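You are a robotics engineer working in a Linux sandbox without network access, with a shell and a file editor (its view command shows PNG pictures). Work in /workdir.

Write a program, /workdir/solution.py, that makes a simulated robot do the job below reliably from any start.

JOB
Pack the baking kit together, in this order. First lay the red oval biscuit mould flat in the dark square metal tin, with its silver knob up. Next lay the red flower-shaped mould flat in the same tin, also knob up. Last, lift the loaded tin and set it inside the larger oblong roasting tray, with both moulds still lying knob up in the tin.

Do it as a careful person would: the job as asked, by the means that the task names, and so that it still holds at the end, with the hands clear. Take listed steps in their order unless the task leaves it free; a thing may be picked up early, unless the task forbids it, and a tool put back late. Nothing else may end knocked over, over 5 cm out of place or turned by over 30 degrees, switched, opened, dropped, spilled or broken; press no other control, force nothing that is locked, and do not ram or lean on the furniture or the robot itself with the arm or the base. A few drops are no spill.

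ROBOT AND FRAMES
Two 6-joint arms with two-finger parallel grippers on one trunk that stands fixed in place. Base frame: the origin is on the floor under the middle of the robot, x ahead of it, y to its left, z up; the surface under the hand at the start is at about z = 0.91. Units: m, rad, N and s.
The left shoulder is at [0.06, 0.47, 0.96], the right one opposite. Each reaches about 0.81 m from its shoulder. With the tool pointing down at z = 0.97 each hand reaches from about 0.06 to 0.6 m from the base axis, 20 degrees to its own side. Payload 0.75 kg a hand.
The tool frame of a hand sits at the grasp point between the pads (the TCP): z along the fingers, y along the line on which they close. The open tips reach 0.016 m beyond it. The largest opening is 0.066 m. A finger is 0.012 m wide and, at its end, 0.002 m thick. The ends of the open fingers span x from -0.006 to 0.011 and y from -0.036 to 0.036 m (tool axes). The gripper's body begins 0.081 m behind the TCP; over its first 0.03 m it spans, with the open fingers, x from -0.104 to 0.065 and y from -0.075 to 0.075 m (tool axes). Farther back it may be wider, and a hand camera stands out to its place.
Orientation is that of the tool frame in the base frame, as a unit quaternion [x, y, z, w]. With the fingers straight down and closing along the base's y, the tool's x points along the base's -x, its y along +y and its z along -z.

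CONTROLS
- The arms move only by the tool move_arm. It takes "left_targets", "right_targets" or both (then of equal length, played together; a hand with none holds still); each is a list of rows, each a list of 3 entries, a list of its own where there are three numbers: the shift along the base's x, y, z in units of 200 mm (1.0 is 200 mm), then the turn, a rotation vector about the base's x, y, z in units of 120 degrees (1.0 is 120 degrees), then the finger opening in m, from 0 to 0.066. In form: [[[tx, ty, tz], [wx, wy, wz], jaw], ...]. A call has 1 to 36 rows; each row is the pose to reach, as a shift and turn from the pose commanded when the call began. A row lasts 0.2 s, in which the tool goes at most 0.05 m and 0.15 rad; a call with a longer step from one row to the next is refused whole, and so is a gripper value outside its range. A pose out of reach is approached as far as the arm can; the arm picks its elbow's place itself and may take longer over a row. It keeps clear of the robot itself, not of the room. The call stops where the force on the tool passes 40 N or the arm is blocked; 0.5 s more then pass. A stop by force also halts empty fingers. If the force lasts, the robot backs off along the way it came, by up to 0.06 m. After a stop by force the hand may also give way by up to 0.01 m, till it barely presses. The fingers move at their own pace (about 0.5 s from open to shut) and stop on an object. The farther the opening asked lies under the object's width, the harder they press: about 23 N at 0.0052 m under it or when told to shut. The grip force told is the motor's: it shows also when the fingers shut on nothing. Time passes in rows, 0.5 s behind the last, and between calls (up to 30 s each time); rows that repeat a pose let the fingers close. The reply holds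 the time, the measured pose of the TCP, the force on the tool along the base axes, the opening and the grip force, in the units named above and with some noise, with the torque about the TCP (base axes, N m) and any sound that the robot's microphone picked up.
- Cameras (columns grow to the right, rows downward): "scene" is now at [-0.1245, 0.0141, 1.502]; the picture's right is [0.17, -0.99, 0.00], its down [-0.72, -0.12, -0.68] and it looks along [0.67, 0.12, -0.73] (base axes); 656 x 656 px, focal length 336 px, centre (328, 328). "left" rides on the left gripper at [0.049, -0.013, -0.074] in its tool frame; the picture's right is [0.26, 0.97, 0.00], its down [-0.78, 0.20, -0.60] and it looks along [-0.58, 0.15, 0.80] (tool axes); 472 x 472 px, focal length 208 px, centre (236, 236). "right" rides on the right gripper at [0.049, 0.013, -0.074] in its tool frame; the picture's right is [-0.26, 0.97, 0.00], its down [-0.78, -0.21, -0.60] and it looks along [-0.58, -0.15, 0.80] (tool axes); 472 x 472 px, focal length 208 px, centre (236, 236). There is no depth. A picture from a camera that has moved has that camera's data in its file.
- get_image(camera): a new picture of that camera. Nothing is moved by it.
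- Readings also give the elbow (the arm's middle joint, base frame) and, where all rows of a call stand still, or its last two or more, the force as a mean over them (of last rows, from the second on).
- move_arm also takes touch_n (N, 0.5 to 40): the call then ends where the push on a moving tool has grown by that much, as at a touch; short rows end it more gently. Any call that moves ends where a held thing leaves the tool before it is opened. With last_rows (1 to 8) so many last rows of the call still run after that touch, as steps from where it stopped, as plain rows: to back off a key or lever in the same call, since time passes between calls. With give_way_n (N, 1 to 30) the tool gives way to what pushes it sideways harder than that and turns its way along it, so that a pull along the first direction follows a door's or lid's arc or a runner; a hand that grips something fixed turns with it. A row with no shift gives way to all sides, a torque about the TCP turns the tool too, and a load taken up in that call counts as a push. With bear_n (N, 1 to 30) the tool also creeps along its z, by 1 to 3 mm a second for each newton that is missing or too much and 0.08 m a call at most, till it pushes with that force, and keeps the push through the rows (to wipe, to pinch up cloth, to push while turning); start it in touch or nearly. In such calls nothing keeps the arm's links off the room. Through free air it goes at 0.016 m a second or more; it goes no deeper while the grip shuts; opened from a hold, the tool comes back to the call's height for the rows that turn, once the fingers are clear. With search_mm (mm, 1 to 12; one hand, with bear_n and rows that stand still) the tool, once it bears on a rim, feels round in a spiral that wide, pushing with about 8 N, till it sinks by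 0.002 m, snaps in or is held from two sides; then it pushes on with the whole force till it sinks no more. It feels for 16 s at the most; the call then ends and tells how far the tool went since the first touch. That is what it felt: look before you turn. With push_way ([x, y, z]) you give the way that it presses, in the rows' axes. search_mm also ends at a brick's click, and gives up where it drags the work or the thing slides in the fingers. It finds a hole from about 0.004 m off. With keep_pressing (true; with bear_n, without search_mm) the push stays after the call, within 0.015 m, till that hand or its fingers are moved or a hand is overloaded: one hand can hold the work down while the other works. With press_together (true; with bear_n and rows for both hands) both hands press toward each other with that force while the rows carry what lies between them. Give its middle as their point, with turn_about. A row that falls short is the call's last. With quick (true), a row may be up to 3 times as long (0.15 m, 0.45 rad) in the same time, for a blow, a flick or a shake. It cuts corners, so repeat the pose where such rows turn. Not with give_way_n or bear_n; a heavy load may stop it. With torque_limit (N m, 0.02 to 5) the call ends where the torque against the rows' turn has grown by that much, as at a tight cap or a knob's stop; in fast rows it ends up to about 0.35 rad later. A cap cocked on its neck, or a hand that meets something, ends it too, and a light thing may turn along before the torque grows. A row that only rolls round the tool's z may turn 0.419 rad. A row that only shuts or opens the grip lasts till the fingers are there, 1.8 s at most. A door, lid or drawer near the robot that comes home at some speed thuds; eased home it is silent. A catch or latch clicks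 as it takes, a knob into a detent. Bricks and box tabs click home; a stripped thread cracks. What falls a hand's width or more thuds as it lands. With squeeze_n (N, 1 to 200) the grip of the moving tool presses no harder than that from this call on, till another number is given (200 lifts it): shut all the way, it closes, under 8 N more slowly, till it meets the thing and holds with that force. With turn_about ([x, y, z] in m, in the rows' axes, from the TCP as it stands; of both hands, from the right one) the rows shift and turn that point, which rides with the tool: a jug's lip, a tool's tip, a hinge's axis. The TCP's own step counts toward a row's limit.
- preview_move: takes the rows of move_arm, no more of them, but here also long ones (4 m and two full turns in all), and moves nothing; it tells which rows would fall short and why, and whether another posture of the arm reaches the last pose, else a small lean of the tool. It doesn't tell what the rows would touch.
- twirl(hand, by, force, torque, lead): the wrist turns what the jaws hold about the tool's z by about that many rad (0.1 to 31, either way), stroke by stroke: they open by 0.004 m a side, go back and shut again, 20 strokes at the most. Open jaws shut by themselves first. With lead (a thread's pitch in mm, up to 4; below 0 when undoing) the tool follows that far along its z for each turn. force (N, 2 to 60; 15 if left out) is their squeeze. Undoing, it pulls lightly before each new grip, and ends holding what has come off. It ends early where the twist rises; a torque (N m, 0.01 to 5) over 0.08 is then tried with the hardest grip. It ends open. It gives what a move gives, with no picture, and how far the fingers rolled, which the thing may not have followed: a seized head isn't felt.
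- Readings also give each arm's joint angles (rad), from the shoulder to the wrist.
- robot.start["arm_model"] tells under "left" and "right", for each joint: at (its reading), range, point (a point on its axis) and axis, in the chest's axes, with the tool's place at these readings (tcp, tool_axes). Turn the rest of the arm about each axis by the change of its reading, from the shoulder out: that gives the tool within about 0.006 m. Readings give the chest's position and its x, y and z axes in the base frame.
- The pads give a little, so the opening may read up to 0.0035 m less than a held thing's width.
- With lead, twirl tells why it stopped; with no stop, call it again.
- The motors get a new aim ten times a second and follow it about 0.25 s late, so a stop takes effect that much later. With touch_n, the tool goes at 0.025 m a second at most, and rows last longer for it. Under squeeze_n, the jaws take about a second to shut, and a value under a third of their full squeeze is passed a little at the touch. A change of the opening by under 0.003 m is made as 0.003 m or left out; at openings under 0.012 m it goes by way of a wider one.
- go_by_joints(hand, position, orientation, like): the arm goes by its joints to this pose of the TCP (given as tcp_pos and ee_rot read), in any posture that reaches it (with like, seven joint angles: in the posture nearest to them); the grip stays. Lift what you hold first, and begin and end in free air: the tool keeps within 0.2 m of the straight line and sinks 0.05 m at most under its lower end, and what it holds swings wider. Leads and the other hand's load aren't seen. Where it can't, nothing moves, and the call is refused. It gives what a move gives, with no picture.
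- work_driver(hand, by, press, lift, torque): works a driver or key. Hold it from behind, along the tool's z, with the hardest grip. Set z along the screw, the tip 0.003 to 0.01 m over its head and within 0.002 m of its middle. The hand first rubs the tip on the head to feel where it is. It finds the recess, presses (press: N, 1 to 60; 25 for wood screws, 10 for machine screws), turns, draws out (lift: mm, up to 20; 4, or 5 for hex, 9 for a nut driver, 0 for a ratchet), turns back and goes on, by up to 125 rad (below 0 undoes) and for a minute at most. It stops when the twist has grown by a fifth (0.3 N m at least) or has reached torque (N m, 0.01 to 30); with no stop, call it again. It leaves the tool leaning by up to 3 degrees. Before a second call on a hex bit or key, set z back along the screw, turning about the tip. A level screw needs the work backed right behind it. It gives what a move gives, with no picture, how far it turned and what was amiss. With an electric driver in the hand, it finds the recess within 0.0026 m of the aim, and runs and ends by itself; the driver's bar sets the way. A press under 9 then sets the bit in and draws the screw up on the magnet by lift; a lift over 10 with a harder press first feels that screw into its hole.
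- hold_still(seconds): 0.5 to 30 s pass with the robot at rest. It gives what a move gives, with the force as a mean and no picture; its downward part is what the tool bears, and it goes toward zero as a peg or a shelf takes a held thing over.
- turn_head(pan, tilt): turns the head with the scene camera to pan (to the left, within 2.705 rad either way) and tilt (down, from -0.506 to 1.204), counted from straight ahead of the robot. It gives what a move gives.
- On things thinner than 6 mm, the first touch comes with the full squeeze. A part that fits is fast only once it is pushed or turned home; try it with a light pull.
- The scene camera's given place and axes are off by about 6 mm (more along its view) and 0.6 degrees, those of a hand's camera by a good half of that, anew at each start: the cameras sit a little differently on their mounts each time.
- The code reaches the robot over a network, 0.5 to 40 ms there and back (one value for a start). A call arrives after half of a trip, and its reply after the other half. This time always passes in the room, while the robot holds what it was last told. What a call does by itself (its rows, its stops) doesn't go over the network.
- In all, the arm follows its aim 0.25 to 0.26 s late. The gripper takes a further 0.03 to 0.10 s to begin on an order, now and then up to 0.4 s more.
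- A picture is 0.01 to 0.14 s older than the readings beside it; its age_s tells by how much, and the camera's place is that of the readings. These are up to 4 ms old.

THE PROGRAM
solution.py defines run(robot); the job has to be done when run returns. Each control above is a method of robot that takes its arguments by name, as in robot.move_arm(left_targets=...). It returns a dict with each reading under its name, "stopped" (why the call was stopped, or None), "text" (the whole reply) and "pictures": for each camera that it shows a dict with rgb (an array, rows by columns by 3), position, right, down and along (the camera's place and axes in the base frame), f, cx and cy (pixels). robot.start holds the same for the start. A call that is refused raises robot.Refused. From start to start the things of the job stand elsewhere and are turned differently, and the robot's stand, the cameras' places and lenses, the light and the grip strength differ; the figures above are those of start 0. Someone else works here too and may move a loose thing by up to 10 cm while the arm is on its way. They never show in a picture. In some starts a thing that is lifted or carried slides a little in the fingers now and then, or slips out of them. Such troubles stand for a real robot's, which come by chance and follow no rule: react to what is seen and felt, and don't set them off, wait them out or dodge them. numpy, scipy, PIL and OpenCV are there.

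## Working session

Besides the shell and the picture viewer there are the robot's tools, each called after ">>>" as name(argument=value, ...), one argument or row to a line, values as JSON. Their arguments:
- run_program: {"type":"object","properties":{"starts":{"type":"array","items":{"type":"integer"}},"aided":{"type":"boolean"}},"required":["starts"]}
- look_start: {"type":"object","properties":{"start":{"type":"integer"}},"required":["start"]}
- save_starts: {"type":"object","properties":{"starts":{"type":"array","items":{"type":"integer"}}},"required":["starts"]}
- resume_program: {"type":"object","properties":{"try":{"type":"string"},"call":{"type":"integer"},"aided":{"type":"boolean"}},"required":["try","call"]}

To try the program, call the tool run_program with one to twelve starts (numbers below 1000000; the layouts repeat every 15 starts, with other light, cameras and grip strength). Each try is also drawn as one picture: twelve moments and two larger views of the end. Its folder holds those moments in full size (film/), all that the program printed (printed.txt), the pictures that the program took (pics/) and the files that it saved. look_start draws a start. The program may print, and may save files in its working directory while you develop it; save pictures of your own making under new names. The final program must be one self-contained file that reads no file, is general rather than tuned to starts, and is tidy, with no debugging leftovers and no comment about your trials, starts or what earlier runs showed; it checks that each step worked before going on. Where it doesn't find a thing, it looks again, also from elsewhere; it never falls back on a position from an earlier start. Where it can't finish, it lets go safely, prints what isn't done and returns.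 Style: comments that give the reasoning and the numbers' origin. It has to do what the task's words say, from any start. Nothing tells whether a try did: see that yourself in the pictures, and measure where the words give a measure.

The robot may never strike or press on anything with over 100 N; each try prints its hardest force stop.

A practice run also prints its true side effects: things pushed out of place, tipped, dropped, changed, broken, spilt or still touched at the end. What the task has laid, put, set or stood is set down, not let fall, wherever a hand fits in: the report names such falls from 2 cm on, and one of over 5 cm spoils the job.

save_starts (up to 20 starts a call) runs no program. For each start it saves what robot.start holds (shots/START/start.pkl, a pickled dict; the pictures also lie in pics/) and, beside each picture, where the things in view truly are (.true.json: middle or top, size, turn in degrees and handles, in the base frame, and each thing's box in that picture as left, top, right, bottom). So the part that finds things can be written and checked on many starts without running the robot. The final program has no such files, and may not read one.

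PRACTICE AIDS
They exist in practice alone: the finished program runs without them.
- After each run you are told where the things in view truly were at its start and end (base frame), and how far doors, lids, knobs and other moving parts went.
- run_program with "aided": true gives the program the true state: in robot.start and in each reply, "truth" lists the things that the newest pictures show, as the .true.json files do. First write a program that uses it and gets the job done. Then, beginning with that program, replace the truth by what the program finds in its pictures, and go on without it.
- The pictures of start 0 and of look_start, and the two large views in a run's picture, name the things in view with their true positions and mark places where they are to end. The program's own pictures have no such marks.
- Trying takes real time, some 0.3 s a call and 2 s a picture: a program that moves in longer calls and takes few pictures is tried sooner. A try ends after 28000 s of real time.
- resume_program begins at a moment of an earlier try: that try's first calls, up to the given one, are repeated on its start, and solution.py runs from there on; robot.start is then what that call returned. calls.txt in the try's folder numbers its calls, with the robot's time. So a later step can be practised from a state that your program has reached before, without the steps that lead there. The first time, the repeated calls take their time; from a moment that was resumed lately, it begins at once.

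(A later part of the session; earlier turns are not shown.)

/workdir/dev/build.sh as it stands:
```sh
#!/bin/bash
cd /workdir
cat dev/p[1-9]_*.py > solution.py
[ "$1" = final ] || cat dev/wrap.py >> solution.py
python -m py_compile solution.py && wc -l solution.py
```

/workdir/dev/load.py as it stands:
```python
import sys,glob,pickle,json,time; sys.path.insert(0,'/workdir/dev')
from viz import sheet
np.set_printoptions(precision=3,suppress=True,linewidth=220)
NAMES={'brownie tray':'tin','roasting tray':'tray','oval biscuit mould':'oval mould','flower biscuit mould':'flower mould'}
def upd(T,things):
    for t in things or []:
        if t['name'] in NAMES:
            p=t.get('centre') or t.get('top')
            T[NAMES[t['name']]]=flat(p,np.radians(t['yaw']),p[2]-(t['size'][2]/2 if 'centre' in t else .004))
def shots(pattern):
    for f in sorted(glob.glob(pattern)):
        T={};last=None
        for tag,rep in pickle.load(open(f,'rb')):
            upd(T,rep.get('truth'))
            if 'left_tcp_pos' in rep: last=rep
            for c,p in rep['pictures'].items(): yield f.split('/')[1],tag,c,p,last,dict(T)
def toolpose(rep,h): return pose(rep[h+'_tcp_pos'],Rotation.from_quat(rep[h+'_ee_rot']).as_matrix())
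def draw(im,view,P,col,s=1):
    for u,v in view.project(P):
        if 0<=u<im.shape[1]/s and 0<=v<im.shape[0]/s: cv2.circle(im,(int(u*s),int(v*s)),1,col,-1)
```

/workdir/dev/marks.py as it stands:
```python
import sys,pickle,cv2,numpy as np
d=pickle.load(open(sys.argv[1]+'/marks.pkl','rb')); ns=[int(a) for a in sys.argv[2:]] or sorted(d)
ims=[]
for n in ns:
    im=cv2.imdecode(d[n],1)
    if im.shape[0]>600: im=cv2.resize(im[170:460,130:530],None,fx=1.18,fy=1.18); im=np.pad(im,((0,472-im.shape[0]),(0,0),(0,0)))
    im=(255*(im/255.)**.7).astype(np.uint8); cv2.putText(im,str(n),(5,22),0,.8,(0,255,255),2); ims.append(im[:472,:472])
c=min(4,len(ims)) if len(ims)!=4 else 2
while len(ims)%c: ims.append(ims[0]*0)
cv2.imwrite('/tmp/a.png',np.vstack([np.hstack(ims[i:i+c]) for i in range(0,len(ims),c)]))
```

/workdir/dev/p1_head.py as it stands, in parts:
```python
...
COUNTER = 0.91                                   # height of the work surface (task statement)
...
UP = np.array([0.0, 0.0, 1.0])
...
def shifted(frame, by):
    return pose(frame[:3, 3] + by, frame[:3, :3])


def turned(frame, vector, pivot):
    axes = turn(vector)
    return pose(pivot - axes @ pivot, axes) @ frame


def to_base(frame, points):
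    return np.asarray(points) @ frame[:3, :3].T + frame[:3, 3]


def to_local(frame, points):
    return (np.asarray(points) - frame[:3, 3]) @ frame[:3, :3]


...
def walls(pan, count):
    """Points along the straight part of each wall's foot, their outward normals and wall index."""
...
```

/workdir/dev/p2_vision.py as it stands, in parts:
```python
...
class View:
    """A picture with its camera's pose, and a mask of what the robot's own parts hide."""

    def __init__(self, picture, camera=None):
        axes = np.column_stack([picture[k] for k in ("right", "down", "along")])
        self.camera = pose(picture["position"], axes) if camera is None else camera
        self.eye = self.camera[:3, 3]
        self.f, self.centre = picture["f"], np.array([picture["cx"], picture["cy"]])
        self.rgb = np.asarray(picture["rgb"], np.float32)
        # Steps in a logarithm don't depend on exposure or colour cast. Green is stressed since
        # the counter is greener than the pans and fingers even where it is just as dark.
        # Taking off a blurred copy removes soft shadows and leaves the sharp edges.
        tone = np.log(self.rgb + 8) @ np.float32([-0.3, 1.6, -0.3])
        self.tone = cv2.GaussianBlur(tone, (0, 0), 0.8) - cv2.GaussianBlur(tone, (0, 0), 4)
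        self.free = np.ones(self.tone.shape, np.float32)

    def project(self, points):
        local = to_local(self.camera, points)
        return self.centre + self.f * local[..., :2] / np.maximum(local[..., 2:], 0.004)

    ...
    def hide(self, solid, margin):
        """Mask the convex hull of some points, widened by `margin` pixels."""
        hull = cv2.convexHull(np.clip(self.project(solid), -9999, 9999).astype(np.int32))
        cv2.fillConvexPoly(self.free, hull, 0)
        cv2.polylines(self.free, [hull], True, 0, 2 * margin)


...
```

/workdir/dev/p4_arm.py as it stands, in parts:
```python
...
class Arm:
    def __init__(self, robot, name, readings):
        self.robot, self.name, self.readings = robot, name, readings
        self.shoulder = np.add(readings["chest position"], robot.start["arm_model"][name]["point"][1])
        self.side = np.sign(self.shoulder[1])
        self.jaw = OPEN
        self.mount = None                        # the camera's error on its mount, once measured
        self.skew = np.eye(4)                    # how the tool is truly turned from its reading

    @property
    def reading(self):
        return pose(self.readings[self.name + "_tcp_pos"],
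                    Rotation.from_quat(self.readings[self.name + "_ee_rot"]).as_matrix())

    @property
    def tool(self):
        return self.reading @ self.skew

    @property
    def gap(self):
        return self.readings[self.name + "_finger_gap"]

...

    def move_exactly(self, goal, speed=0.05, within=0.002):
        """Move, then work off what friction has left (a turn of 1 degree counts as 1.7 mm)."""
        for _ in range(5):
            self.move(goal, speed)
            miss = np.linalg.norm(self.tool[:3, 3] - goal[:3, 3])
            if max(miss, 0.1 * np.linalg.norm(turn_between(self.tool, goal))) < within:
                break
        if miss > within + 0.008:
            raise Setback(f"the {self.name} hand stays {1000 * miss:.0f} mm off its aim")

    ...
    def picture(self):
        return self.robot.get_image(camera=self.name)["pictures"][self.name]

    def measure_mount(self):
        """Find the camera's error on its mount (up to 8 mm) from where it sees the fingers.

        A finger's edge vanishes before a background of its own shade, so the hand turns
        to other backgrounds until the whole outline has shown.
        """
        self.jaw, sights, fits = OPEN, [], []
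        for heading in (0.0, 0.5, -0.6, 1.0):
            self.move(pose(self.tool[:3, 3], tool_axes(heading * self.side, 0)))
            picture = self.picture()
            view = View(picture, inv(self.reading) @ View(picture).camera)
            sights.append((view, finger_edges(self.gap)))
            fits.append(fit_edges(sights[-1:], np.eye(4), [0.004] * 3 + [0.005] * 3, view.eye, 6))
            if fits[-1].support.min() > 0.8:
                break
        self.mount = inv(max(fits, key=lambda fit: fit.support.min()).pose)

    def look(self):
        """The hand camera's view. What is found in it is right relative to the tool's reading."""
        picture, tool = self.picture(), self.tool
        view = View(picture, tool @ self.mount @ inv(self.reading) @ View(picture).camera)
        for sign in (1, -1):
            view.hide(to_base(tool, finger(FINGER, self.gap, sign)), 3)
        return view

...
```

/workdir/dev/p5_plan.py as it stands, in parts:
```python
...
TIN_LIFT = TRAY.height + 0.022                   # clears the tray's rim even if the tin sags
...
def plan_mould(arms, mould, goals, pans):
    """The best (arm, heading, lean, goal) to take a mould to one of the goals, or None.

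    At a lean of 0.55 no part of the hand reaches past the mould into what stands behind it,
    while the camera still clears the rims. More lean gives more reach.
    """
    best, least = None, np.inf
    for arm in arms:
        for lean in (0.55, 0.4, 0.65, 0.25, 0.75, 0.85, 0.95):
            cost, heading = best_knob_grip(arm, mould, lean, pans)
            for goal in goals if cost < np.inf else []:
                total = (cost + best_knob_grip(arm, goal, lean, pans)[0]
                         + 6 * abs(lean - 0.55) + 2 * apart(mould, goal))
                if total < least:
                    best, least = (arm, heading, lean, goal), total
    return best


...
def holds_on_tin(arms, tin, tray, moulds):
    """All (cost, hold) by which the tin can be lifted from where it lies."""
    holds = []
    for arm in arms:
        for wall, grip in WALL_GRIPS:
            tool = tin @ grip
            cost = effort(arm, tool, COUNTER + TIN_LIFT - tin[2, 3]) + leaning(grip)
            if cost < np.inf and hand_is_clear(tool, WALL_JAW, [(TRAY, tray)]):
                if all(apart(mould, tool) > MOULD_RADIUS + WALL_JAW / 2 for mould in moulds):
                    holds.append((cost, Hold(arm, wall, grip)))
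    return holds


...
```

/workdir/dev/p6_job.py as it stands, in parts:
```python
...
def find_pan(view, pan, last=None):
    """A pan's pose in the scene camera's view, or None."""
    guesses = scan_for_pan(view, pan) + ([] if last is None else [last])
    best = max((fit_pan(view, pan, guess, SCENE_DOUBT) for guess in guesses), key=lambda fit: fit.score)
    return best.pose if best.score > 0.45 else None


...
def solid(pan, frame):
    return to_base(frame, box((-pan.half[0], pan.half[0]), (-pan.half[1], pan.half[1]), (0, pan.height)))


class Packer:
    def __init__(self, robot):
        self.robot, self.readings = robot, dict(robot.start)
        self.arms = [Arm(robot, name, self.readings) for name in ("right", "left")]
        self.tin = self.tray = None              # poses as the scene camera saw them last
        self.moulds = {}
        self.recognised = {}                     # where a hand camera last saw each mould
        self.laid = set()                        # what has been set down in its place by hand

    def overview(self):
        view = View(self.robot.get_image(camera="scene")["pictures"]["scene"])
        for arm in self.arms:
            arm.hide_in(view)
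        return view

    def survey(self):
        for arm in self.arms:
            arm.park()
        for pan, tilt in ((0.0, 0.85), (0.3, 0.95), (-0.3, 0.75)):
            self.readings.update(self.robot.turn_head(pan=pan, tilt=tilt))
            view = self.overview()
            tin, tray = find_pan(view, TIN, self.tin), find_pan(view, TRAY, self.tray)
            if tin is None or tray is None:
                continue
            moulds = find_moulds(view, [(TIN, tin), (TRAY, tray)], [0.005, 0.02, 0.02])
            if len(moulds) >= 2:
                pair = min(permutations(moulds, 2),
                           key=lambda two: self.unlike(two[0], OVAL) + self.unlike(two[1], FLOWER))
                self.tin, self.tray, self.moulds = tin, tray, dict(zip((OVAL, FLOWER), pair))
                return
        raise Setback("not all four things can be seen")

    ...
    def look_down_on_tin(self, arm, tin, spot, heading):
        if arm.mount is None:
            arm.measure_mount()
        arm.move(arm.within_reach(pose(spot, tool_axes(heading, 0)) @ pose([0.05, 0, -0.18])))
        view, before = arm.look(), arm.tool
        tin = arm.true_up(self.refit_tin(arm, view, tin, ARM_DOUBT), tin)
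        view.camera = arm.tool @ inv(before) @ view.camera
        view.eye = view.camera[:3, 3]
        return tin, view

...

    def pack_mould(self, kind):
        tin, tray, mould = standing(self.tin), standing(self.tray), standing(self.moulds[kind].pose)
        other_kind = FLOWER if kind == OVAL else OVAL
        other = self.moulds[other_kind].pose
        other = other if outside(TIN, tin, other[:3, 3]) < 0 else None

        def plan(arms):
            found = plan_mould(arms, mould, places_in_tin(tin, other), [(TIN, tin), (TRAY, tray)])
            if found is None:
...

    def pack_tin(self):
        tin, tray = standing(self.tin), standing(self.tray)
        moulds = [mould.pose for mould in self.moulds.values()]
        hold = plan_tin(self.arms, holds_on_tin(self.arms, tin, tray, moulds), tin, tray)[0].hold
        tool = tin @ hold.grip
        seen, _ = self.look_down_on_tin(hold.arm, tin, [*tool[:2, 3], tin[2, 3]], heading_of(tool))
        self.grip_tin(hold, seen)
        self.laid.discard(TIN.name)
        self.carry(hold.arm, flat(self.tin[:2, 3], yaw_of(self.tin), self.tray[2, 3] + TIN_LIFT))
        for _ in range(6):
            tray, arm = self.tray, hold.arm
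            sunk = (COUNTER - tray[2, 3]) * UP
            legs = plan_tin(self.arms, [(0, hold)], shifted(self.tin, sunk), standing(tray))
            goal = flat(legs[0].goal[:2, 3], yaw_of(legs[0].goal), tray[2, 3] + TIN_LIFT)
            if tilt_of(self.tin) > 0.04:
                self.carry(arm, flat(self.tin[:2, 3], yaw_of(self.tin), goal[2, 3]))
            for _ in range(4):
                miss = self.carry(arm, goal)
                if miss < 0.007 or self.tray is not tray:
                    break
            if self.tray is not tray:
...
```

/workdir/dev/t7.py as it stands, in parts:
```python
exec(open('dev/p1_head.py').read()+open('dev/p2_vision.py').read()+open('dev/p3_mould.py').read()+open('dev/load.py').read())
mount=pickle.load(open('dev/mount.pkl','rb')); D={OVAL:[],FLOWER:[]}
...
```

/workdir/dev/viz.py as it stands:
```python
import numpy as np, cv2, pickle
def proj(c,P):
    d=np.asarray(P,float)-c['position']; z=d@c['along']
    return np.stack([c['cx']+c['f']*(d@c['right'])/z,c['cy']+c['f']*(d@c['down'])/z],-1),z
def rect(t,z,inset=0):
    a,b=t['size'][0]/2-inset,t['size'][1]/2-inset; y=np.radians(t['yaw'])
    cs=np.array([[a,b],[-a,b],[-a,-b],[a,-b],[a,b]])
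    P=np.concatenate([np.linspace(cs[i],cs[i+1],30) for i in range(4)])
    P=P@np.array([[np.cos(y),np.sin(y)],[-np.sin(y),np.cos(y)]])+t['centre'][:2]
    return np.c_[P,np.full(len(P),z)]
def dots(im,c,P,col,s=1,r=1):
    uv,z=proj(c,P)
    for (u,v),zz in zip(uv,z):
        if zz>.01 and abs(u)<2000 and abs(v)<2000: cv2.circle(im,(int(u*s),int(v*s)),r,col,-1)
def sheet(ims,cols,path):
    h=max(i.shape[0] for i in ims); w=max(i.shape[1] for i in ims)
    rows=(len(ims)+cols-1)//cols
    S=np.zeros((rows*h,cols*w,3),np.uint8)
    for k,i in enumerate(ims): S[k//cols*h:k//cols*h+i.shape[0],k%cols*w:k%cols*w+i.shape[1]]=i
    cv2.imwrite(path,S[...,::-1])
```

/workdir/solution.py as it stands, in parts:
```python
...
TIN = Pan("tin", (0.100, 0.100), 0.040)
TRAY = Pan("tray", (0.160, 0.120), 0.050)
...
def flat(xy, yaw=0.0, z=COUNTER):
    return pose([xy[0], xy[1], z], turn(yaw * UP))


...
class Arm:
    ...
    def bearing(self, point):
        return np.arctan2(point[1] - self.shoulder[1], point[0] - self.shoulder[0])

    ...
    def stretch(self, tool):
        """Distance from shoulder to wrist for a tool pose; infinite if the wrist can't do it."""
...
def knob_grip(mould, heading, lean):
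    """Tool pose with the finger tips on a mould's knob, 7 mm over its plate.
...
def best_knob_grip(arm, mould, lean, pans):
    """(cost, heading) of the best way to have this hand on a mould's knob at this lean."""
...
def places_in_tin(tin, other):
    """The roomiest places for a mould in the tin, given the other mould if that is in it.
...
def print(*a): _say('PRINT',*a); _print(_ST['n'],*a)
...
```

```bash
cd /workdir; python dev/marks.py runs/004_start1 8 10 13 17
cat > dev/replay.py <<'E'
import sys,pickle,cv2,numpy as np,os
src=open('/workdir/solution.py').read(); G={'__name__':'sol'}; exec(compile(src,'/workdir/solution.py','exec'),G)
def unpack(rep):
    d=dict(rep); d['pictures']={c:{**p,'rgb':cv2.imdecode(p['rgb'],1)} for c,p in rep['pictures'].items()}; return d
class End(BaseException): pass
class Fake:
    replay=True
    class Refused(Exception): pass
    def __init__(s,path,stop=9999): s.log=pickle.load(open(path+'/log.pkl','rb')); s.start=unpack(s.log[0][2]); s.i=0; s.stop=stop
    def __getattr__(s,name):
        def f(**kw):
            s.i+=1
            if s.i>=len(s.log) or s.i>s.stop or s.log[s.i][0]!=name or s.log[s.i][1].get('camera')!=kw.get('camera'): raise End(f'diverged at {s.i}')
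            return unpack(s.log[s.i][2])
        return f
if __name__=='__main__':
    r=Fake(os.path.abspath(sys.argv[1]),int(sys.argv[2]) if len(sys.argv)>2 else 9999); os.makedirs('/tmp/r',exist_ok=True); os.chdir('/tmp/r')
    try: G['run'](r)
    except End as e: print(e)
E
cat > /tmp/t.py <<'E'
exec(''.join(open(f).read() for f in sorted(__import__('glob').glob('dev/p[1-5]_*.py')))+open('dev/load.py').read())
class R: pass
r=R(); r.start=pickle.load(open('shots/1/start.pkl','rb')); arms=[Arm(r,n,dict(r.start)) for n in('right','left')]
a=arms[0]; print(a.shoulder)
tin=flat([.324,-.235],1.4); tray=flat([.381,.098],1.67); m=flat([.675,-.041]); pans=[(TIN,tin),(TRAY,tray)]
for lean in (.75,.85,.95,1.05):
    print(lean,best_knob_grip(a,m,lean,pans),a.stretch(knob_grip(m,a.bearing(m[:3,3]),lean)),[best_knob_grip(a,g,lean,pans)[0] for g in places_in_tin(tin,None)])
E
python /tmp/t.py
```

```text
[ 0.06 -0.47  0.96]
0.75 (inf, 0.0) inf [np.float64(0.0), np.float64(0.0), np.float64(0.0), np.float64(0.0)]
0.85 (inf, 0.0) 0.6046494032875602 [np.float64(0.1846543935462337), np.float64(0.2166977176933501), np.float64(0.04624920535422918), np.float64(0.05278081278745894)]
0.95 (np.float64(2.7344350284468173), np.float64(0.608977771727213)) 0.5884922520570739 [np.float64(0.38567341125856364), inf, np.float64(0.05104133063061007), np.float64(0.1944583793386476)]
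1.05 (np.float64(1.010095106523477), np.float64(0.608977771727213)) 0.574174684919027 [np.float64(0.4037926070599647), inf, np.float64(0.05580763232226685), np.float64(0.3949789722462976)]
```

View /tmp/a.png

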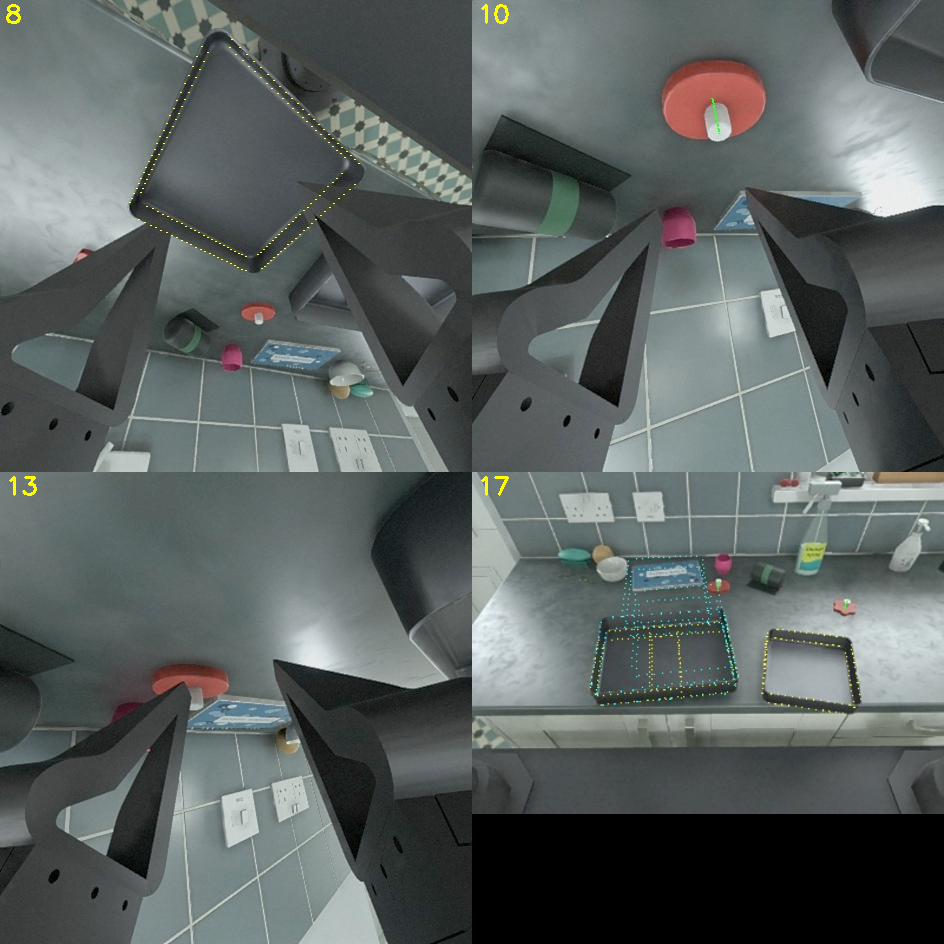

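```bash
cd /workdir
python - <<'E'
p='dev/p6_job.py'; s=open(p).read()
s=s.replace('''class Packer:
''','''def hide_tray(view, tray):
    """Mask the tray's rim and its near walls: three of its walls would pass for the tin's."""
    foot, normal, _ = walls(TRAY, 2)
    for ends, way in zip(foot.reshape(4, 2, 3), normal[::2]):
        facing = (to_local(tray, view.eye) - ends[0]) @ way > 0
        view.hide(to_base(tray, np.vstack([ends + TRAY.height * UP] + [ends] * int(facing))), 1)


def levelling(view, pans):
    """The likeliest correction of a camera's pose that puts these (pan, pose) on the counter."""
    feet = np.vstack([solid(pan, frame)[::2] for pan, frame in pans])
    rows = np.hstack([np.tile(UP, (len(feet), 1)), np.cross(feet - view.eye, UP)])
    # The feet are fitted to some 4 mm; the camera is stated to be off by 6 mm and 0.01 rad.
    stiffness = np.diag((0.004 / np.repeat([0.006, 0.01], 3)) ** 2)
    fix = np.linalg.solve(rows.T @ rows + stiffness, rows.T @ (COUNTER - feet[:, 2]))
    return shifted(turned(np.eye(4), fix[3:], view.eye), fix[:3])


class Packer:
''')
s=s.replace('''        self.moulds = {}
''','''        self.moulds = {}
        self.mount = None                        # the scene camera's error, once measured
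''')
s=s.replace('''        view = View(self.robot.get_image(camera="scene")["pictures"]["scene"])
''','''        view = View(self.robot.get_image(camera="scene")["pictures"]["scene"])
        if self.mount is not None:
            view.camera = view.camera @ self.mount
''')
s=s.replace('''            tin, tray = find_pan(view, TIN, self.tin), find_pan(view, TRAY, self.tray)
            if tin is None or tray is None:
                continue
''','''            tray = find_pan(view, TRAY, self.tray)
            if tray is None:
                continue
            hide_tray(view, tray)
            tin = find_pan(view, TIN, self.tin)
            if tin is None:
                continue
            if self.mount is None:
                fix = levelling(view, [(TIN, tin), (TRAY, tray)])
                self.mount = inv(view.camera) @ fix @ view.camera
                tin, tray, view.camera = fix @ tin, fix @ tray, fix @ view.camera
''')
s=s.replace("        view.eye = view.camera[:3, 3]\n","")
s=s.replace("self.tray[2, 3] + TIN_LIFT","COUNTER + TIN_LIFT").replace("tray[2, 3] + TIN_LIFT","COUNTER + TIN_LIFT").replace("            sunk = (COUNTER - tray[2, 3]) * UP\n","").replace("shifted(self.tin, sunk)","self.tin")
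open(p,'w').write(s)
p='dev/p2_vision.py'; s=open(p).read()
s=s.replace('''    def __init__(self, picture, camera=None):''','''    def __init__(self, picture):''').replace(''' if camera is None else camera
        self.eye = self.camera[:3, 3]
''','\n').replace('''    def project(self, points):''','''    @property
    def eye(self):
        return self.camera[:3, 3]

    def project(self, points):''')
open(p,'w').write(s)
p='dev/p4_arm.py'; s=open(p).read()
s=s.replace('''        return self.robot.get_image(camera=self.name)["pictures"][self.name]''','''        """The hand camera's view in the tool frame."""
        view = View(self.robot.get_image(camera=self.name)["pictures"][self.name])
        view.camera = inv(self.reading) @ view.camera
        return view''').replace('''            picture = self.picture()
            view = View(picture, inv(self.reading) @ View(picture).camera)
''','''            view = self.picture()
''').replace('''        picture, tool = self.picture(), self.tool
        view = View(picture, tool @ self.mount @ inv(self.reading) @ View(picture).camera)
''','''        view, tool = self.picture(), self.tool
        view.camera = tool @ self.mount @ view.camera
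''')
open(p,'w').write(s)
p='dev/p5_plan.py'; s=open(p).read()
s=s.replace("0.85, 0.95):","0.85, 0.95, 1.05):")
open(p,'w').write(s)
E
dev/build.sh
```

```text
1159 solution.py
```

>>> run_program(
  starts=[1],
  aided=true,
)

```text
start 1: the program ran to its end; ended at 135 s after 95 calls; force stops 0; side effects: none; picture: runs/005_start1/film.png
truly, at the start (base frame, m): oval biscuit mould middle [0.569, -0.071, 0.925], turned 107.0 degrees; brownie tray top [0.324, -0.232, 0.914], turned 170.0 degrees; flower biscuit mould middle [0.553, -0.386, 0.925], turned 163.0 degrees; brownie tray middle [0.324, -0.232, 0.93], turned 170.0 degrees; roasting tray top [0.373, 0.105, 0.914], turned 96.0 degrees; spray trigger middle [0.74, -0.28, 1.123], turned to -0.0 degrees (shut 0.0, open 22.0); gate key middle [0.705, 0.386, 0.911], turned -125.0 degrees; kitchen spray bottle middle [0.74, -0.313, 1.044], turned -90.0 degrees; bin liner roll middle [0.676, -0.179, 0.938], turned -122.0 degrees; shed key middle [0.731, 0.459, 0.911], turned -70.0 degrees; small white bowl middle [0.72, 0.298, 0.933], turned -90.0 degrees; roasting tray middle [0.373, 0.105, 0.935], turned 96.0 degrees; dog brush middle [0.8, 0.44, 0.935], turned -96.0 degrees; window top drawer middle [0.452, -0.589, 0.768], slid to 0.0 (shut 0.0, open 0.42); back door socket left switch middle [0.831, 0.373, 1.109], turned to -9.0 degrees (shut -9.0, open 9.0); back door socket right switch middle [0.831, 0.355, 1.109], turned to -9.0 degrees (shut -9.0, open 9.0)
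truly, at the end (base frame, m): oval biscuit mould middle [0.419, 0.162, 0.933], turned 124.0 degrees; brownie tray top [0.389, 0.116, 0.918], turned -174.0 degrees; flower biscuit mould middle [0.359, 0.09, 0.933], turned -150.0 degrees; brownie tray middle [0.389, 0.116, 0.934], turned -174.0 degrees; roasting tray top [0.374, 0.105, 0.914], turned 96.0 degrees; window top drawer middle [0.452, -0.589, 0.768], slid to 0.0 (shut 0.0, open 0.42)
truly, parts that move: spray trigger turns from 0 (shut) to 22 (open) degrees: -0 at the start, -0 to -0 on the way, -0 at the end; window top drawer slides from 0 (shut) to 420 (open) mm: 0 at the start, 0 to 0 on the way, 0 at the end; back door socket left switch turns from -9 (shut) to 9 (open) degrees: -9 at the start, -9 to -9 on the way, -9 at the end; back door socket right switch turns from -9 (shut) to 9 (open) degrees: -9 at the start, -9 to -9 on the way, -9 at the end; extractor wall switch turns from -9 (shut) to 9 (open) degrees: -9 at the start, -9 to -9 on the way, -9 at the end; soap plunger slides from 0 (shut) to 14 (open) mm: -0 at the start, -0 to -0 on the way, -0 at the end
65 Setback: the right arm stopped: stopped in row 2 (right hand): the held thing left the tool; the commanded pose is now the measured one.
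95 The kit is packed.
```

```bash
cd /workdir; grep -v "fit t.* 0\.[0-3][0-9] \[" runs/005_start1/debug.txt | sed 's/pack_mould/pm/; s/pack_tin/pt/; s/move_exactly/mx/' | cut -c1-170
```

```text
1 t3 r survey/park 10 by [-112 -261 8] [0.3 -0.5 -0.0] at [260 -591 1120] gap 65.9 F [ 3 -2  0] 
2 t4 l survey/park 7 by [-137 119 12] [0.0 -0.6 0.0] at [263 591 1121] gap 65.9 F [10  5  6] 
4 PIC scene survey/overview
    fit tray 0.82 [0.99 0.82 0.99 0.5 ] at [380 98 917] yaw 96 tilt 0.9 moved [-7 0 7] [0.1 -0.9 0.2] err [7 -7 7] yaw 0.2
    fit tray 0.81 [0.99 0.81 0.99 0.45] at [377 97 920] yaw 96 tilt 0.6 moved [36 3 10] [-0.2 -0.6 2.8] err [4 -8 10] yaw -0.2
    fit tray 0.49 [0.9  0.33 0.39 0.38] at [636 116 909] yaw 6 tilt 0.8 moved [1 0 -1] [0.4 0.7 -0.2] err [263 11 -1] yaw -0.2
    fit tin 0.83 [0.21 1.   0.99 0.97] at [328 -237 927] yaw 80 tilt 0.6 moved [-14 5 17] [-0.4 -0.4 1.5] err [4 -5 17] yaw -0.5
    fit tin 0.87 [0.41 1.   0.99 0.97] at [327 -237 928] yaw 80 tilt 0.6 moved [-23 -17 18] [-0.4 -0.4 1.6] err [3 -5 18] yaw -0.4
    fit tin 0.41 [ 0.89  0.35 -0.07  0.65] at [711 96 908] yaw 5 tilt 0.3 moved [2 0 -2] [0.2 0.1 -0.7] err [387 328 -2] yaw 15.3
    mould o0.93 f2.02 up 1 at [572 -71 912] tilt 0.5 oval err [3 0 2]
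    mould o2.33 f1.18 up 1 at [564 -392 905] tilt 1.1 flow err [11 -6 -5]
5 t10 r pm/look_down_on_tin/measure_mount 2 by [0 0 0] [-0.6 0.1 0.1] at [260 -591 1121] gap 65.9 F [ 2  0 -1] 
6 PIC right pm/look_down_on_tin/measure_mount
7 t13 r pm/look_down_on_tin 12 by [26 329 -31] [-0.6 -0.1 42.9] at [284 -262 1091] gap 65.9 F [-7 -9 -9] 
8 PIC right pm/look_down_on_tin/look
    fit tin 0.98 [0.98 0.99 0.99 0.94] at [330 -245 906] yaw 81 tilt 3.1 moved [7 -17 -4] [-3.0 -0.4 1.2] err [6 -13 -4] yaw 0.7
9 t16 r pm 11 by [261 171 -76] [21.5 -28.4 -4.1] at [543 -92 1008] gap 44.0 F [-15 -13  -4] 
10 PIC right pm/look
    mould o0.35 f1.80 up 1 at [571 -70 904] tilt 1.8 oval err [2 1 -6]
11 t17 r pm 2 by [27 20 -19] [-0.3 1.2 -0.4] at [570 -71 989] gap 44.0 F [-20 -16  -6] 
12 t18 r pm/mx 3 by [0 -1 -28] [-0.0 0.5 0.1] at [570 -70 966] gap 44.0 F [2 2 6] 
13 t19 r pm/mx 2 by [-1 -1 -5] [-0.3 0.3 0.0] at [569 -72 958] gap 44.0 F [-16 -12  -2] 
14 PIC right pm/look
    mould o1.32 f1.33 up 1 at [496 -51 938] tilt 1.4 oval err [-73 20 28]
    mould o0.36 f1.68 up 1 at [571 -71 904] tilt 1.7 oval err [2 0 -6]
15 t21 r pm/mx 2 by [0 -1 -18] [0.7 -0.5 -0.1] at [569 -74 940] gap 44.0 F [5 5 5] 
16 t22 r pm/set_jaw 4 by [0 0 0] [0.0 0.0 0.0] at [570 -73 938] gap 14.4 F [-7 -6  0] 
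17 t23 r pm/mx 4 by [0 0 62] [0.0 0.0 0.0] at [571 -74 984] gap 14.4 F [-11  -8  -7] 
18 t24 r pm/mx 2 by [-1 0 15] [1.0 -1.3 0.3] at [570 -73 987] gap 14.4 F [10  9 -3] 
19 t25 r pm/mx 2 by [0 -1 13] [0.9 -1.3 -0.2] at [571 -72 1002] gap 14.4 F [-1  0 -8] 
20 t28 r pm 13 by [-204 -138 2] [-0.1 -1.3 2.0] at [369 -211 1028] gap 14.4 F [12  8  2] 
21 PIC right pm/look
    fit tin 0.96 [0.97  nan  nan 0.95] at [326 -237 907] yaw 80 tilt 0.4 moved [-3 0 0] [-0.3 0.1 0.9] err [2 -5 -3] yaw 0.5
22 t31 r pm/mx 8 by [-4 2 -71] [-1.6 1.9 0.4] at [363 -211 968] gap 14.4 F [2 1 6] 
23 t32 r pm/mx 2 by [2 2 -11] [-1.0 1.0 -0.1] at [364 -210 956] gap 14.4 F [ 1 -1  6] 
24 t33 r pm 3 by [1 1 -15] [-0.1 0.0 0.1] at [365 -209 943] gap 14.4 F [1 0 7] 
25 t34 r pm/set_jaw 4 by [0 0 0] [0.0 0.0 0.0] at [365 -209 942] gap 44.4 F [-1 -2  4] 
26 t36 r pm/rise 5 by [0 0 79] [0.0 0.0 0.0] at [364 -209 1004] gap 44.4 F [ 1  1 -9] 
27 PIC right pm/look
    mould o0.35 f1.73 up 1 at [367 -209 910] tilt 1.0 oval err [3 -2 -4]
28 t37 r survey/park/rise 2 by [0 0 16] [0.0 0.0 0.0] at [363 -209 1019] gap 44.4 F [ 1  2 -8] 
29 t40 r survey/park 14 by [-103 -381 101] [-11.9 33.3 -39.2] at [260 -586 1133] gap 44.4 F [-7  5 -9] 
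31 PIC scene survey/overview
    fit tray 0.83 [0.99 0.85 0.99 0.5 ] at [375 106 908] yaw 96 tilt 0.6 moved [0 2 -2] [0.3 -0.6 0.0] err [2 1 -2] yaw 0.0
    fit tray 0.82 [0.98 0.86 0.99 0.45] at [372 106 911] yaw 96 tilt 0.2 moved [49 6 1] [-0.0 -0.2 -0.1] err [-1 1 1] yaw -0.1
    fit tray 0.83 [0.99 0.87 0.99 0.46] at [373 106 909] yaw 96 tilt 0.5 moved [24 5 -1] [0.3 -0.4 -2.7] err [0 1 -1] yaw 0.3
    fit tray 0.84 [0.99 0.86 0.99 0.53] at [376 107 908] yaw 96 tilt 1.2 moved [0 0 0] [-0.1 -0.3 0.1] err [3 2 -2] yaw 0.2
    fit tin 0.91 [0.61 1.   0.99 0.98] at [321 -227 916] yaw 79 tilt 0.1 moved [-7 0 6] [-0.1 0.1 1.4] err [-3 5 6] yaw -0.6
    fit tin 0.93 [0.73 1.   0.99 0.98] at [320 -226 917] yaw 80 tilt 0.2 moved [-15 -34 7] [0.1 0.1 -1.1] err [-4 6 7] yaw -0.1
    fit tin 0.75 [-0.16  1.    0.99  0.98] at [326 -230 910] yaw 79 tilt 0.5 moved [-41 6 0] [-0.3 -0.4 1.4] err [2 2 0] yaw -0.6
    fit tin 0.92 [0.64 1.   0.99 0.98] at [320 -227 917] yaw 80 tilt 0.4 moved [-3 1 3] [-0.1 0.1 0.2] err [-4 5 7] yaw -0.2
    mould o2.34 f1.27 up 1 at [563 -391 906] tilt 1.0 flow err [10 -5 -4]
    mould o1.15 f2.09 up 1 at [365 -208 917] tilt 1.1 oval err [1 -1 3]
32 t48 r pm/look_down_on_tin 12 by [23 326 -43] [-1.2 1.8 43.1] at [283 -265 1091] gap 44.4 F [-8 -9 -7] 
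33 PIC right pm/look_down_on_tin/look
    fit tin 0.98 [0.99 0.99 1.   0.93] at [329 -237 907] yaw 79 tilt 0.5 moved [9 -11 -3] [-0.5 -0.2 -0.4] err [5 -5 -3] yaw -0.5
    mould o0.38 f1.90 up 1 at [366 -211 916] tilt 1.5 oval err [2 -4 2]
34 t51 r pm 10 by [248 -131 -76] [14.1 -29.1 -33.7] at [528 -391 1012] gap 44.4 F [-14  -4  -3] 
35 PIC right pm/look
    mould o1.93 f0.35 up 1 at [555 -384 904] tilt 2.1 flow err [2 2 -6]
36 t52 r pm 2 by [25 6 -22] [1.2 1.4 0.9] at [553 -386 990] gap 44.4 F [-14  -1  -2] 
37 t53 r pm/mx 3 by [0 2 -28] [0.3 0.0 0.3] at [557 -385 967] gap 44.4 F [3 1 6] 
38 t54 r pm/mx 2 by [-4 0 -6] [-0.2 0.9 -0.4] at [554 -386 961] gap 44.4 F [2 0 6] 
39 PIC right pm/look
    mould o1.93 f0.35 up 1 at [554 -384 904] tilt 1.5 flow err [1 2 -6]
40 t55 r pm/mx 3 by [-2 1 -22] [-0.1 -0.7 0.2] at [551 -386 939] gap 44.4 F [ 2 -1  6] 
41 t56 r pm/set_jaw 4 by [0 0 0] [0.0 0.0 0.0] at [551 -386 938] gap 14.4 F [ 1 -1  6] 
42 t58 r pm/mx 4 by [0 0 52] [0.0 0.0 0.0] at [549 -386 969] gap 14.4 F [ 0  0 -9] 
43 t59 r pm/mx 2 by [2 0 22] [0.5 -2.4 0.1] at [552 -384 991] gap 14.4 F [ 1  0 -9] 
44 t62 r pm 15 by [-268 118 3] [-0.7 -1.5 32.2] at [287 -266 1013] gap 14.4 F [10  8  2] 
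45 PIC right pm/look
    fit tin 0.87 [0.97 0.97 0.93 0.6 ] at [328 -233 906] yaw 82 tilt 0.3 moved [-1 2 -1] [-0.1 0.3 2.1] err [4 -1 -4] yaw 1.9
46 t64 r pm/mx 6 by [-2 1 -56] [-1.5 1.5 0.3] at [284 -267 964] gap 14.4 F [ 1 -1  7] 
47 t65 r pm/mx 2 by [1 1 -6] [-0.4 1.0 -0.0] at [283 -265 955] gap 14.4 F [-2  0  6] 
48 t66 r pm 3 by [2 0 -14] [-0.1 -0.3 -0.1] at [286 -263 946] gap 14.4 F [-2  0 13] 
49 t68 r pm/set_jaw 4 by [0 0 0] [0.0 0.0 0.0] at [286 -265 942] gap 44.4 F [-1 -2  7] 
50 t69 r pm/rise 5 by [0 0 78] [0.0 0.0 0.0] at [286 -265 1008] gap 44.4 F [ 1  2 -9] 
51 PIC right pm/look
    mould o1.92 f0.33 up 1 at [289 -262 909] tilt 1.0 flow err [5 -2 -5]
    mould o0.35 f1.77 up 1 at [366 -207 911] tilt 0.6 oval err [2 0 -3]
52 t70 r survey/park/rise 2 by [0 0 12] [0.0 0.0 0.0] at [286 -265 1021] gap 44.4 F [ 2  3 -8] 
53 t73 r survey/park 12 by [-26 -325 99] [-10.9 28.1 -41.4] at [260 -587 1128] gap 44.4 F [ -7   6 -11] 
55 PIC scene survey/overview
    fit tray 0.83 [0.99 0.86 0.99 0.51] at [375 106 908] yaw 96 tilt 0.7 moved [0 1 -2] [0.3 -0.6 0.0] err [2 1 -2] yaw 0.0
    fit tray 0.82 [0.98 0.87 0.99 0.44] at [371 105 912] yaw 96 tilt 0.2 moved [48 6 2] [-0.0 -0.2 -0.1] err [-2 0 2] yaw -0.1
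    fit tray 0.83 [0.98 0.87 0.99 0.47] at [373 106 910] yaw 96 tilt 0.5 moved [24 5 0] [0.3 -0.4 -2.8] err [0 1 0] yaw 0.2
    fit tray 0.85 [0.99 0.88 0.98 0.55] at [376 107 908] yaw 96 tilt 1.3 moved [0 0 0] [-0.1 -0.3 0.0] err [3 2 -2] yaw 0.2
    fit tin 0.91 [0.62 0.97 0.99 0.98] at [321 -227 916] yaw 79 tilt 0.1 moved [-7 1 6] [-0.1 0.1 1.4] err [-3 5 6] yaw -0.6
    fit tin 0.54 [-0.18  0.83  0.47  0.86] at [328 -204 912] yaw 80 tilt 0.3 moved [-7 -15 2] [0.1 -0.3 -1.3] err [4 28 2] yaw -0.3
    fit tin 0.45 [0.89 0.11 0.43 0.27] at [575 125 911] yaw 6 tilt 0.2 moved [-3 -1 1] [-0.1 -0.2 0.2] err [251 357 1] yaw 16.2
    fit tin 0.92 [0.71 0.97 0.99 0.98] at [319 -226 918] yaw 80 tilt 0.2 moved [-1 0 1] [0.0 0.1 -0.2] err [-5 6 8] yaw -0.3
    mould o1.24 f2.16 up 1 at [365 -208 917] tilt 1.1 oval err [1 -1 3]
    mould o2.12 f1.01 up 1 at [288 -262 909] tilt 0.6 flow err [4 -2 -5]
56 t81 r pt/look_down_on_tin 10 by [-13 272 -38] [-0.3 1.5 -10.5] at [246 -322 1092] gap 44.4 F [-7 -8 -7] 
57 PIC right pt/look_down_on_tin/look
    fit tin 0.96 [1.  0.9 1.  nan] at [333 -238 913] yaw 80 tilt 2.4 moved [14 -12 3] [-1.7 -1.7 0.2] err [9 -6 3] yaw -0.1
58 t83 r pt/grip_tin 7 by [60 -8 -93] [-0.5 -32.0 -1.3] at [308 -325 995] gap 30.3 F [9 6 2] 
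59 t84 r pt/grip_tin/mx 2 by [-2 -6 -11] [0.1 -0.8 -0.1] at [305 -330 984] gap 30.3 F [8 8 2] 
60 PIC right pt/grip_tin/look
    fit tin 0.75 [ nan  nan 0.96 0.02] at [324 -234 911] yaw 81 tilt 0.7 moved [-4 -1 -2] [-0.4 0.5 1.7] err [0 -2 1] yaw 1.4
61 t86 r pt/grip_tin/mx 5 by [0 -2 -46] [-0.2 0.6 1.6] at [304 -332 944] gap 30.3 F [-2  2  7] 
62 t87 r pt/grip_tin/mx 2 by [0 0 -6] [-1.0 1.1 0.0] at [304 -333 937] gap 30.3 F [-3 -2  2] 
63 t88 r pt/grip_tin/set_jaw 4 by [0 0 0] [0.0 0.0 0.0] at [304 -333 937] gap 3.0 F [-6 -4  4] 
64 t90 r pt/carry/mx 5 by [0 0 65] [-0.1 -0.2 0.0] at [302 -336 988] gap 3.0 F [  2   2 -14] 
65 t91 r pt/carry/mx 2 by [2 3 13] [1.4 -1.8 0.3] at [305 -332 1004] gap 0.0 F [ 0  0 -2] stopped in row 2 (right hand): the held thing left the tool; the commanded pose 
PRINT Setback: the right arm stopped: stopped in row 2 (right hand): the held thing left the tool; the commanded pose is now the measured one.
66 t93 r let_go/set_jaw 4 by [0 0 0] [0.0 0.0 0.0] at [305 -332 1004] gap 30.0 F [0 0 0] 
67 t94 r survey/park/rise 2 by [0 0 16] [0.0 0.0 0.0] at [304 -333 1012] gap 30.0 F [ 1  2 -8] 
68 t96 r survey/park 10 by [-44 -257 108] [-2.0 29.4 9.3] at [260 -586 1128] gap 30.0 F [ -7   5 -10] 
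70 PIC scene survey/overview
    fit tray 0.83 [0.99 0.85 0.99 0.51] at [375 106 908] yaw 96 tilt 0.7 moved [0 2 -2] [0.3 -0.6 -0.0] err [2 1 -2] yaw -0.0
    fit tray 0.82 [0.98 0.87 0.99 0.45] at [372 106 911] yaw 96 tilt 0.2 moved [49 6 1] [0.0 -0.2 -0.1] err [-1 1 1] yaw -0.1
    fit tray 0.83 [0.98 0.87 0.99 0.47] at [373 106 910] yaw 96 tilt 0.5 moved [24 5 0] [0.4 -0.4 -2.7] err [0 1 0] yaw 0.3
    fit tray 0.45 [0.77 0.54 0.38 0.06] at [284 140 906] yaw 5 tilt 0.2 moved [6 0 -4] [-0.2 0.1 1.7] err [-89 35 -4] yaw -1.3
    fit tray 0.85 [0.99 0.87 0.98 0.56] at [376 107 908] yaw 96 tilt 1.4 moved [0 0 0] [0.0 -0.1 -0.1] err [3 2 -2] yaw 0.2
    fit tin 0.92 [0.69 0.97 0.99 0.98] at [321 -241 916] yaw 78 tilt 0.1 moved [-7 3 6] [0.1 -0.0 0.1] err [-3 4 6] yaw 0.1
    fit tin 0.77 [0.02 0.95 0.99 0.98] at [326 -244 910] yaw 78 tilt 0.5 moved [-42 9 0] [-0.1 -0.5 -0.0] err [2 1 0] yaw -0.0
    fit tin 0.59 [-0.06  0.85  0.53  0.87] at [328 -216 914] yaw 79 tilt 0.4 moved [-12 -31 4] [0.3 -0.1 -2.1] err [4 29 4] yaw 0.9
    fit tin 0.46 [0.9  0.02 0.51 0.3 ] at [574 124 911] yaw 6 tilt 0.2 moved [-3 -2 1] [0.1 -0.2 -0.2] err [250 369 1] yaw 17.8
    fit tin 0.97 [0.91 0.98 0.99 0.98] at [312 -235 927] yaw 78 tilt 1.1 moved [-9 -10 -59] [0.5 0.8 -0.9] err [-12 10 17] yaw 0.4
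    mould o1.09 f2.13 up 1 at [367 -211 918] tilt 1.2 oval err [1 0 4]
    mould o2.14 f1.05 up 1 at [292 -264 908] tilt 0.7 flow err [5 -3 -6]
71 t103 r pt/look_down_on_tin 9 by [-22 265 -39] [-1.4 1.0 -11.0] at [238 -326 1089] gap 30.0 F [-6 -7 -6] 
72 PIC right pt/look_down_on_tin/look
    fit tin 0.96 [1.  0.9 1.  nan] at [330 -246 914] yaw 78 tilt 0.6 moved [18 -11 4] [-0.4 -0.5 -0.4] err [6 -1 4] yaw -0.1
73 t105 r pt/grip_tin 7 by [66 -15 -89] [0.0 -31.0 -2.0] at [305 -338 999] gap 30.0 F [7 6 4] 
74 t106 r pt/grip_tin/mx 2 by [-2 -3 -15] [0.2 -0.6 -0.0] at [303 -341 984] gap 30.0 F [6 9 3] 
75 PIC right pt/grip_tin/look
    fit tin 0.76 [ nan  nan 0.95 0.16] at [324 -246 913] yaw 81 tilt 0.5 moved [-4 -2 0] [-0.2 0.4 2.2] err [0 -1 3] yaw 2.6
76 t108 r pt/grip_tin/mx 5 by [-1 -3 -44] [-0.1 0.3 2.0] at [303 -346 945] gap 30.0 F [-1  2  7] 
77 t109 r pt/grip_tin/mx 2 by [0 2 -5] [-0.7 1.1 0.2] at [302 -346 940] gap 30.0 F [-2 -3  3] 
78 t110 r pt/grip_tin/set_jaw 4 by [0 0 0] [0.0 0.0 0.0] at [302 -346 939] gap 3.0 F [-4 -6  2] 
79 t112 r pt/carry/mx 4 by [0 0 57] [-1.1 -0.4 0.0] at [300 -347 984] gap 3.0 F [  2   2 -12] 
80 t113 r pt/carry/mx 2 by [3 1 12] [1.2 -1.7 0.0] at [302 -345 996] gap 3.0 F [  2   3 -10] 
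81 PIC scene pt/carry/overview
    fit tin 0.81 [0.65 0.86  nan 0.92] at [313 -238 981] yaw 78 tilt 0.7 moved [2 -4 -1] [0.1 0.4 -0.5] err [-11 7 14] yaw 0.0
    fit tray 0.86 [0.99 0.88 0.99 0.58] at [376 107 908] yaw 96 tilt 1.4 moved [0 0 0] [-0.0 -0.0 -0.0] err [3 2 -2] yaw 0.2
82 t119 r pt/carry/mx 23 by [97 346 1] [0.1 -0.7 18.1] at [402 1 995] gap 3.0 F [-10 -23  -9] 
83 PIC scene pt/carry/overview
    fit tin 0.62 [0.8  0.53  nan 0.49] at [383 98 976] yaw 96 tilt 2.6 moved [3 -9 -5] [-1.9 -1.7 0.6] err [-12 -6 12] yaw 0.2
    fit tray 0.81 [0.99 0.63 0.96  nan] at [376 106 907] yaw 96 tilt 1.4 moved [0 0 0] [0.0 -0.0 -0.0] err [3 1 -3] yaw 0.2
84 t120 r pt/carry/mx 2 by [-6 8 3] [1.2 2.3 -0.0] at [396 9 999] gap 3.0 F [-12 -24 -10] 
85 PIC scene pt/carry/overview
    fit tin 0.58 [0.73 0.57  nan 0.34] at [378 106 980] yaw 96 tilt 1.1 moved [2 0 -1] [-0.4 -0.9 -0.3] err [-10 -6 11] yaw 0.1
    fit tray 0.81 [0.99 0.63 0.97  nan] at [376 106 907] yaw 96 tilt 1.4 moved [0 0 0] [0.0 -0.0 -0.0] err [3 1 -3] yaw 0.2
86 t122 r pt/carry/mx 6 by [-2 0 -53] [0.5 1.0 0.0] at [392 12 951] gap 3.0 F [0 3 4] 
87 t123 r pt/carry/mx 2 by [2 -3 -5] [-0.6 -0.0 -0.3] at [395 10 949] gap 3.0 F [-4 -5  2] 
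88 PIC scene pt/carry/overview
    fit tin 0.81 [0.77 0.99  nan 0.47] at [376 107 932] yaw 96 tilt 1.5 moved [-1 0 0] [0.2 -1.1 -0.4] err [-12 -5 11] yaw -0.2
    fit tray 0.93 [0.99 0.86 0.95  nan] at [376 107 908] yaw 96 tilt 1.4 moved [0 0 0] [0.0 -0.0 -0.0] err [3 2 -2] yaw 0.1
89 t125 r pt 5 by [1 0 -30] [-0.5 1.5 0.4] at [397 13 946] gap 3.3 F [-4 -2 21] 
90 t127 r pt/set_jaw 4 by [0 0 0] [0.0 0.0 0.0] at [397 12 936] gap 19.6 F [ -8 -11   8] 
91 t128 r pt/rise 6 by [0 0 84] [0.0 0.0 0.0] at [398 9 989] gap 19.6 F [ -6 -11  -7] 
92 t129 r survey/park/rise 2 by [0 0 31] [0.0 0.0 0.0] at [398 9 1025] gap 19.6 F [ -8 -16  -9] 
93 t134 r survey/park 21 by [-138 -599 95] [-7.9 26.0 -6.8] at [259 -589 1133] gap 19.6 F [ -6   5 -10] 
95 PIC scene survey/overview
    fit tray 0.70 [0.99 0.53 0.99 0.37] at [376 107 908] yaw 96 tilt 0.9 moved [1 2 -2] [0.3 -0.9 -0.2] err [2 2 -2] yaw -0.2
    fit tray 0.49 [0.75 0.48 0.26 0.54] at [278 63 920] yaw 4 tilt 0.3 moved [-9 0 10] [-0.2 0.2 1.3] err [-96 -42 10] yaw -1.7
    fit tray 0.48 [0.66 0.54 0.35 0.39] at [281 134 913] yaw 6 tilt 0.8 moved [-2 3 3] [0.3 0.8 0.0] err [-93 29 3] yaw 0.0
    fit tray 0.52 [0.58 0.48 0.54 0.46] at [481 149 920] yaw 4 tilt 1.1 moved [-13 -1 10] [0.2 -1.1 0.7] err [107 44 10] yaw -2.3
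    fit tray 0.77 [0.99 0.68 0.99 0.46] at [377 107 907] yaw 96 tilt 1.7 moved [1 1 0] [-0.1 -0.4 -0.2] err [3 2 -3] yaw -0.0
    fit tin 0.73 [0.84 0.61  nan 0.75] at [363 117 901] yaw 6 tilt 0.3 moved [13 -1 -9] [-0.3 -0.1 -0.3] err [-26 1 -13] yaw -0.3
    fit tin 0.42 [0.84 0.23 0.45 0.01] at [576 126 909] yaw 9 tilt 0.2 moved [-4 4 -1] [0.1 -0.2 0.1] err [187 10 -5] yaw 3.1
    fit tin 0.63 [0.9  0.9  0.7  0.18] at [395 119 904] yaw 96 tilt 0.3 moved [19 13 -10] [-0.2 0.2 -0.6] err [6 3 -10] yaw -0.4
    mould o1.94 f2.70 up 1 at [421 163 918] tilt 1.1 oval err [2 1 0]
    mould o2.24 f1.90 up 1 at [362 92 919] tilt 0.8 flow err [3 2 1]
PRINT The kit is packed.
```

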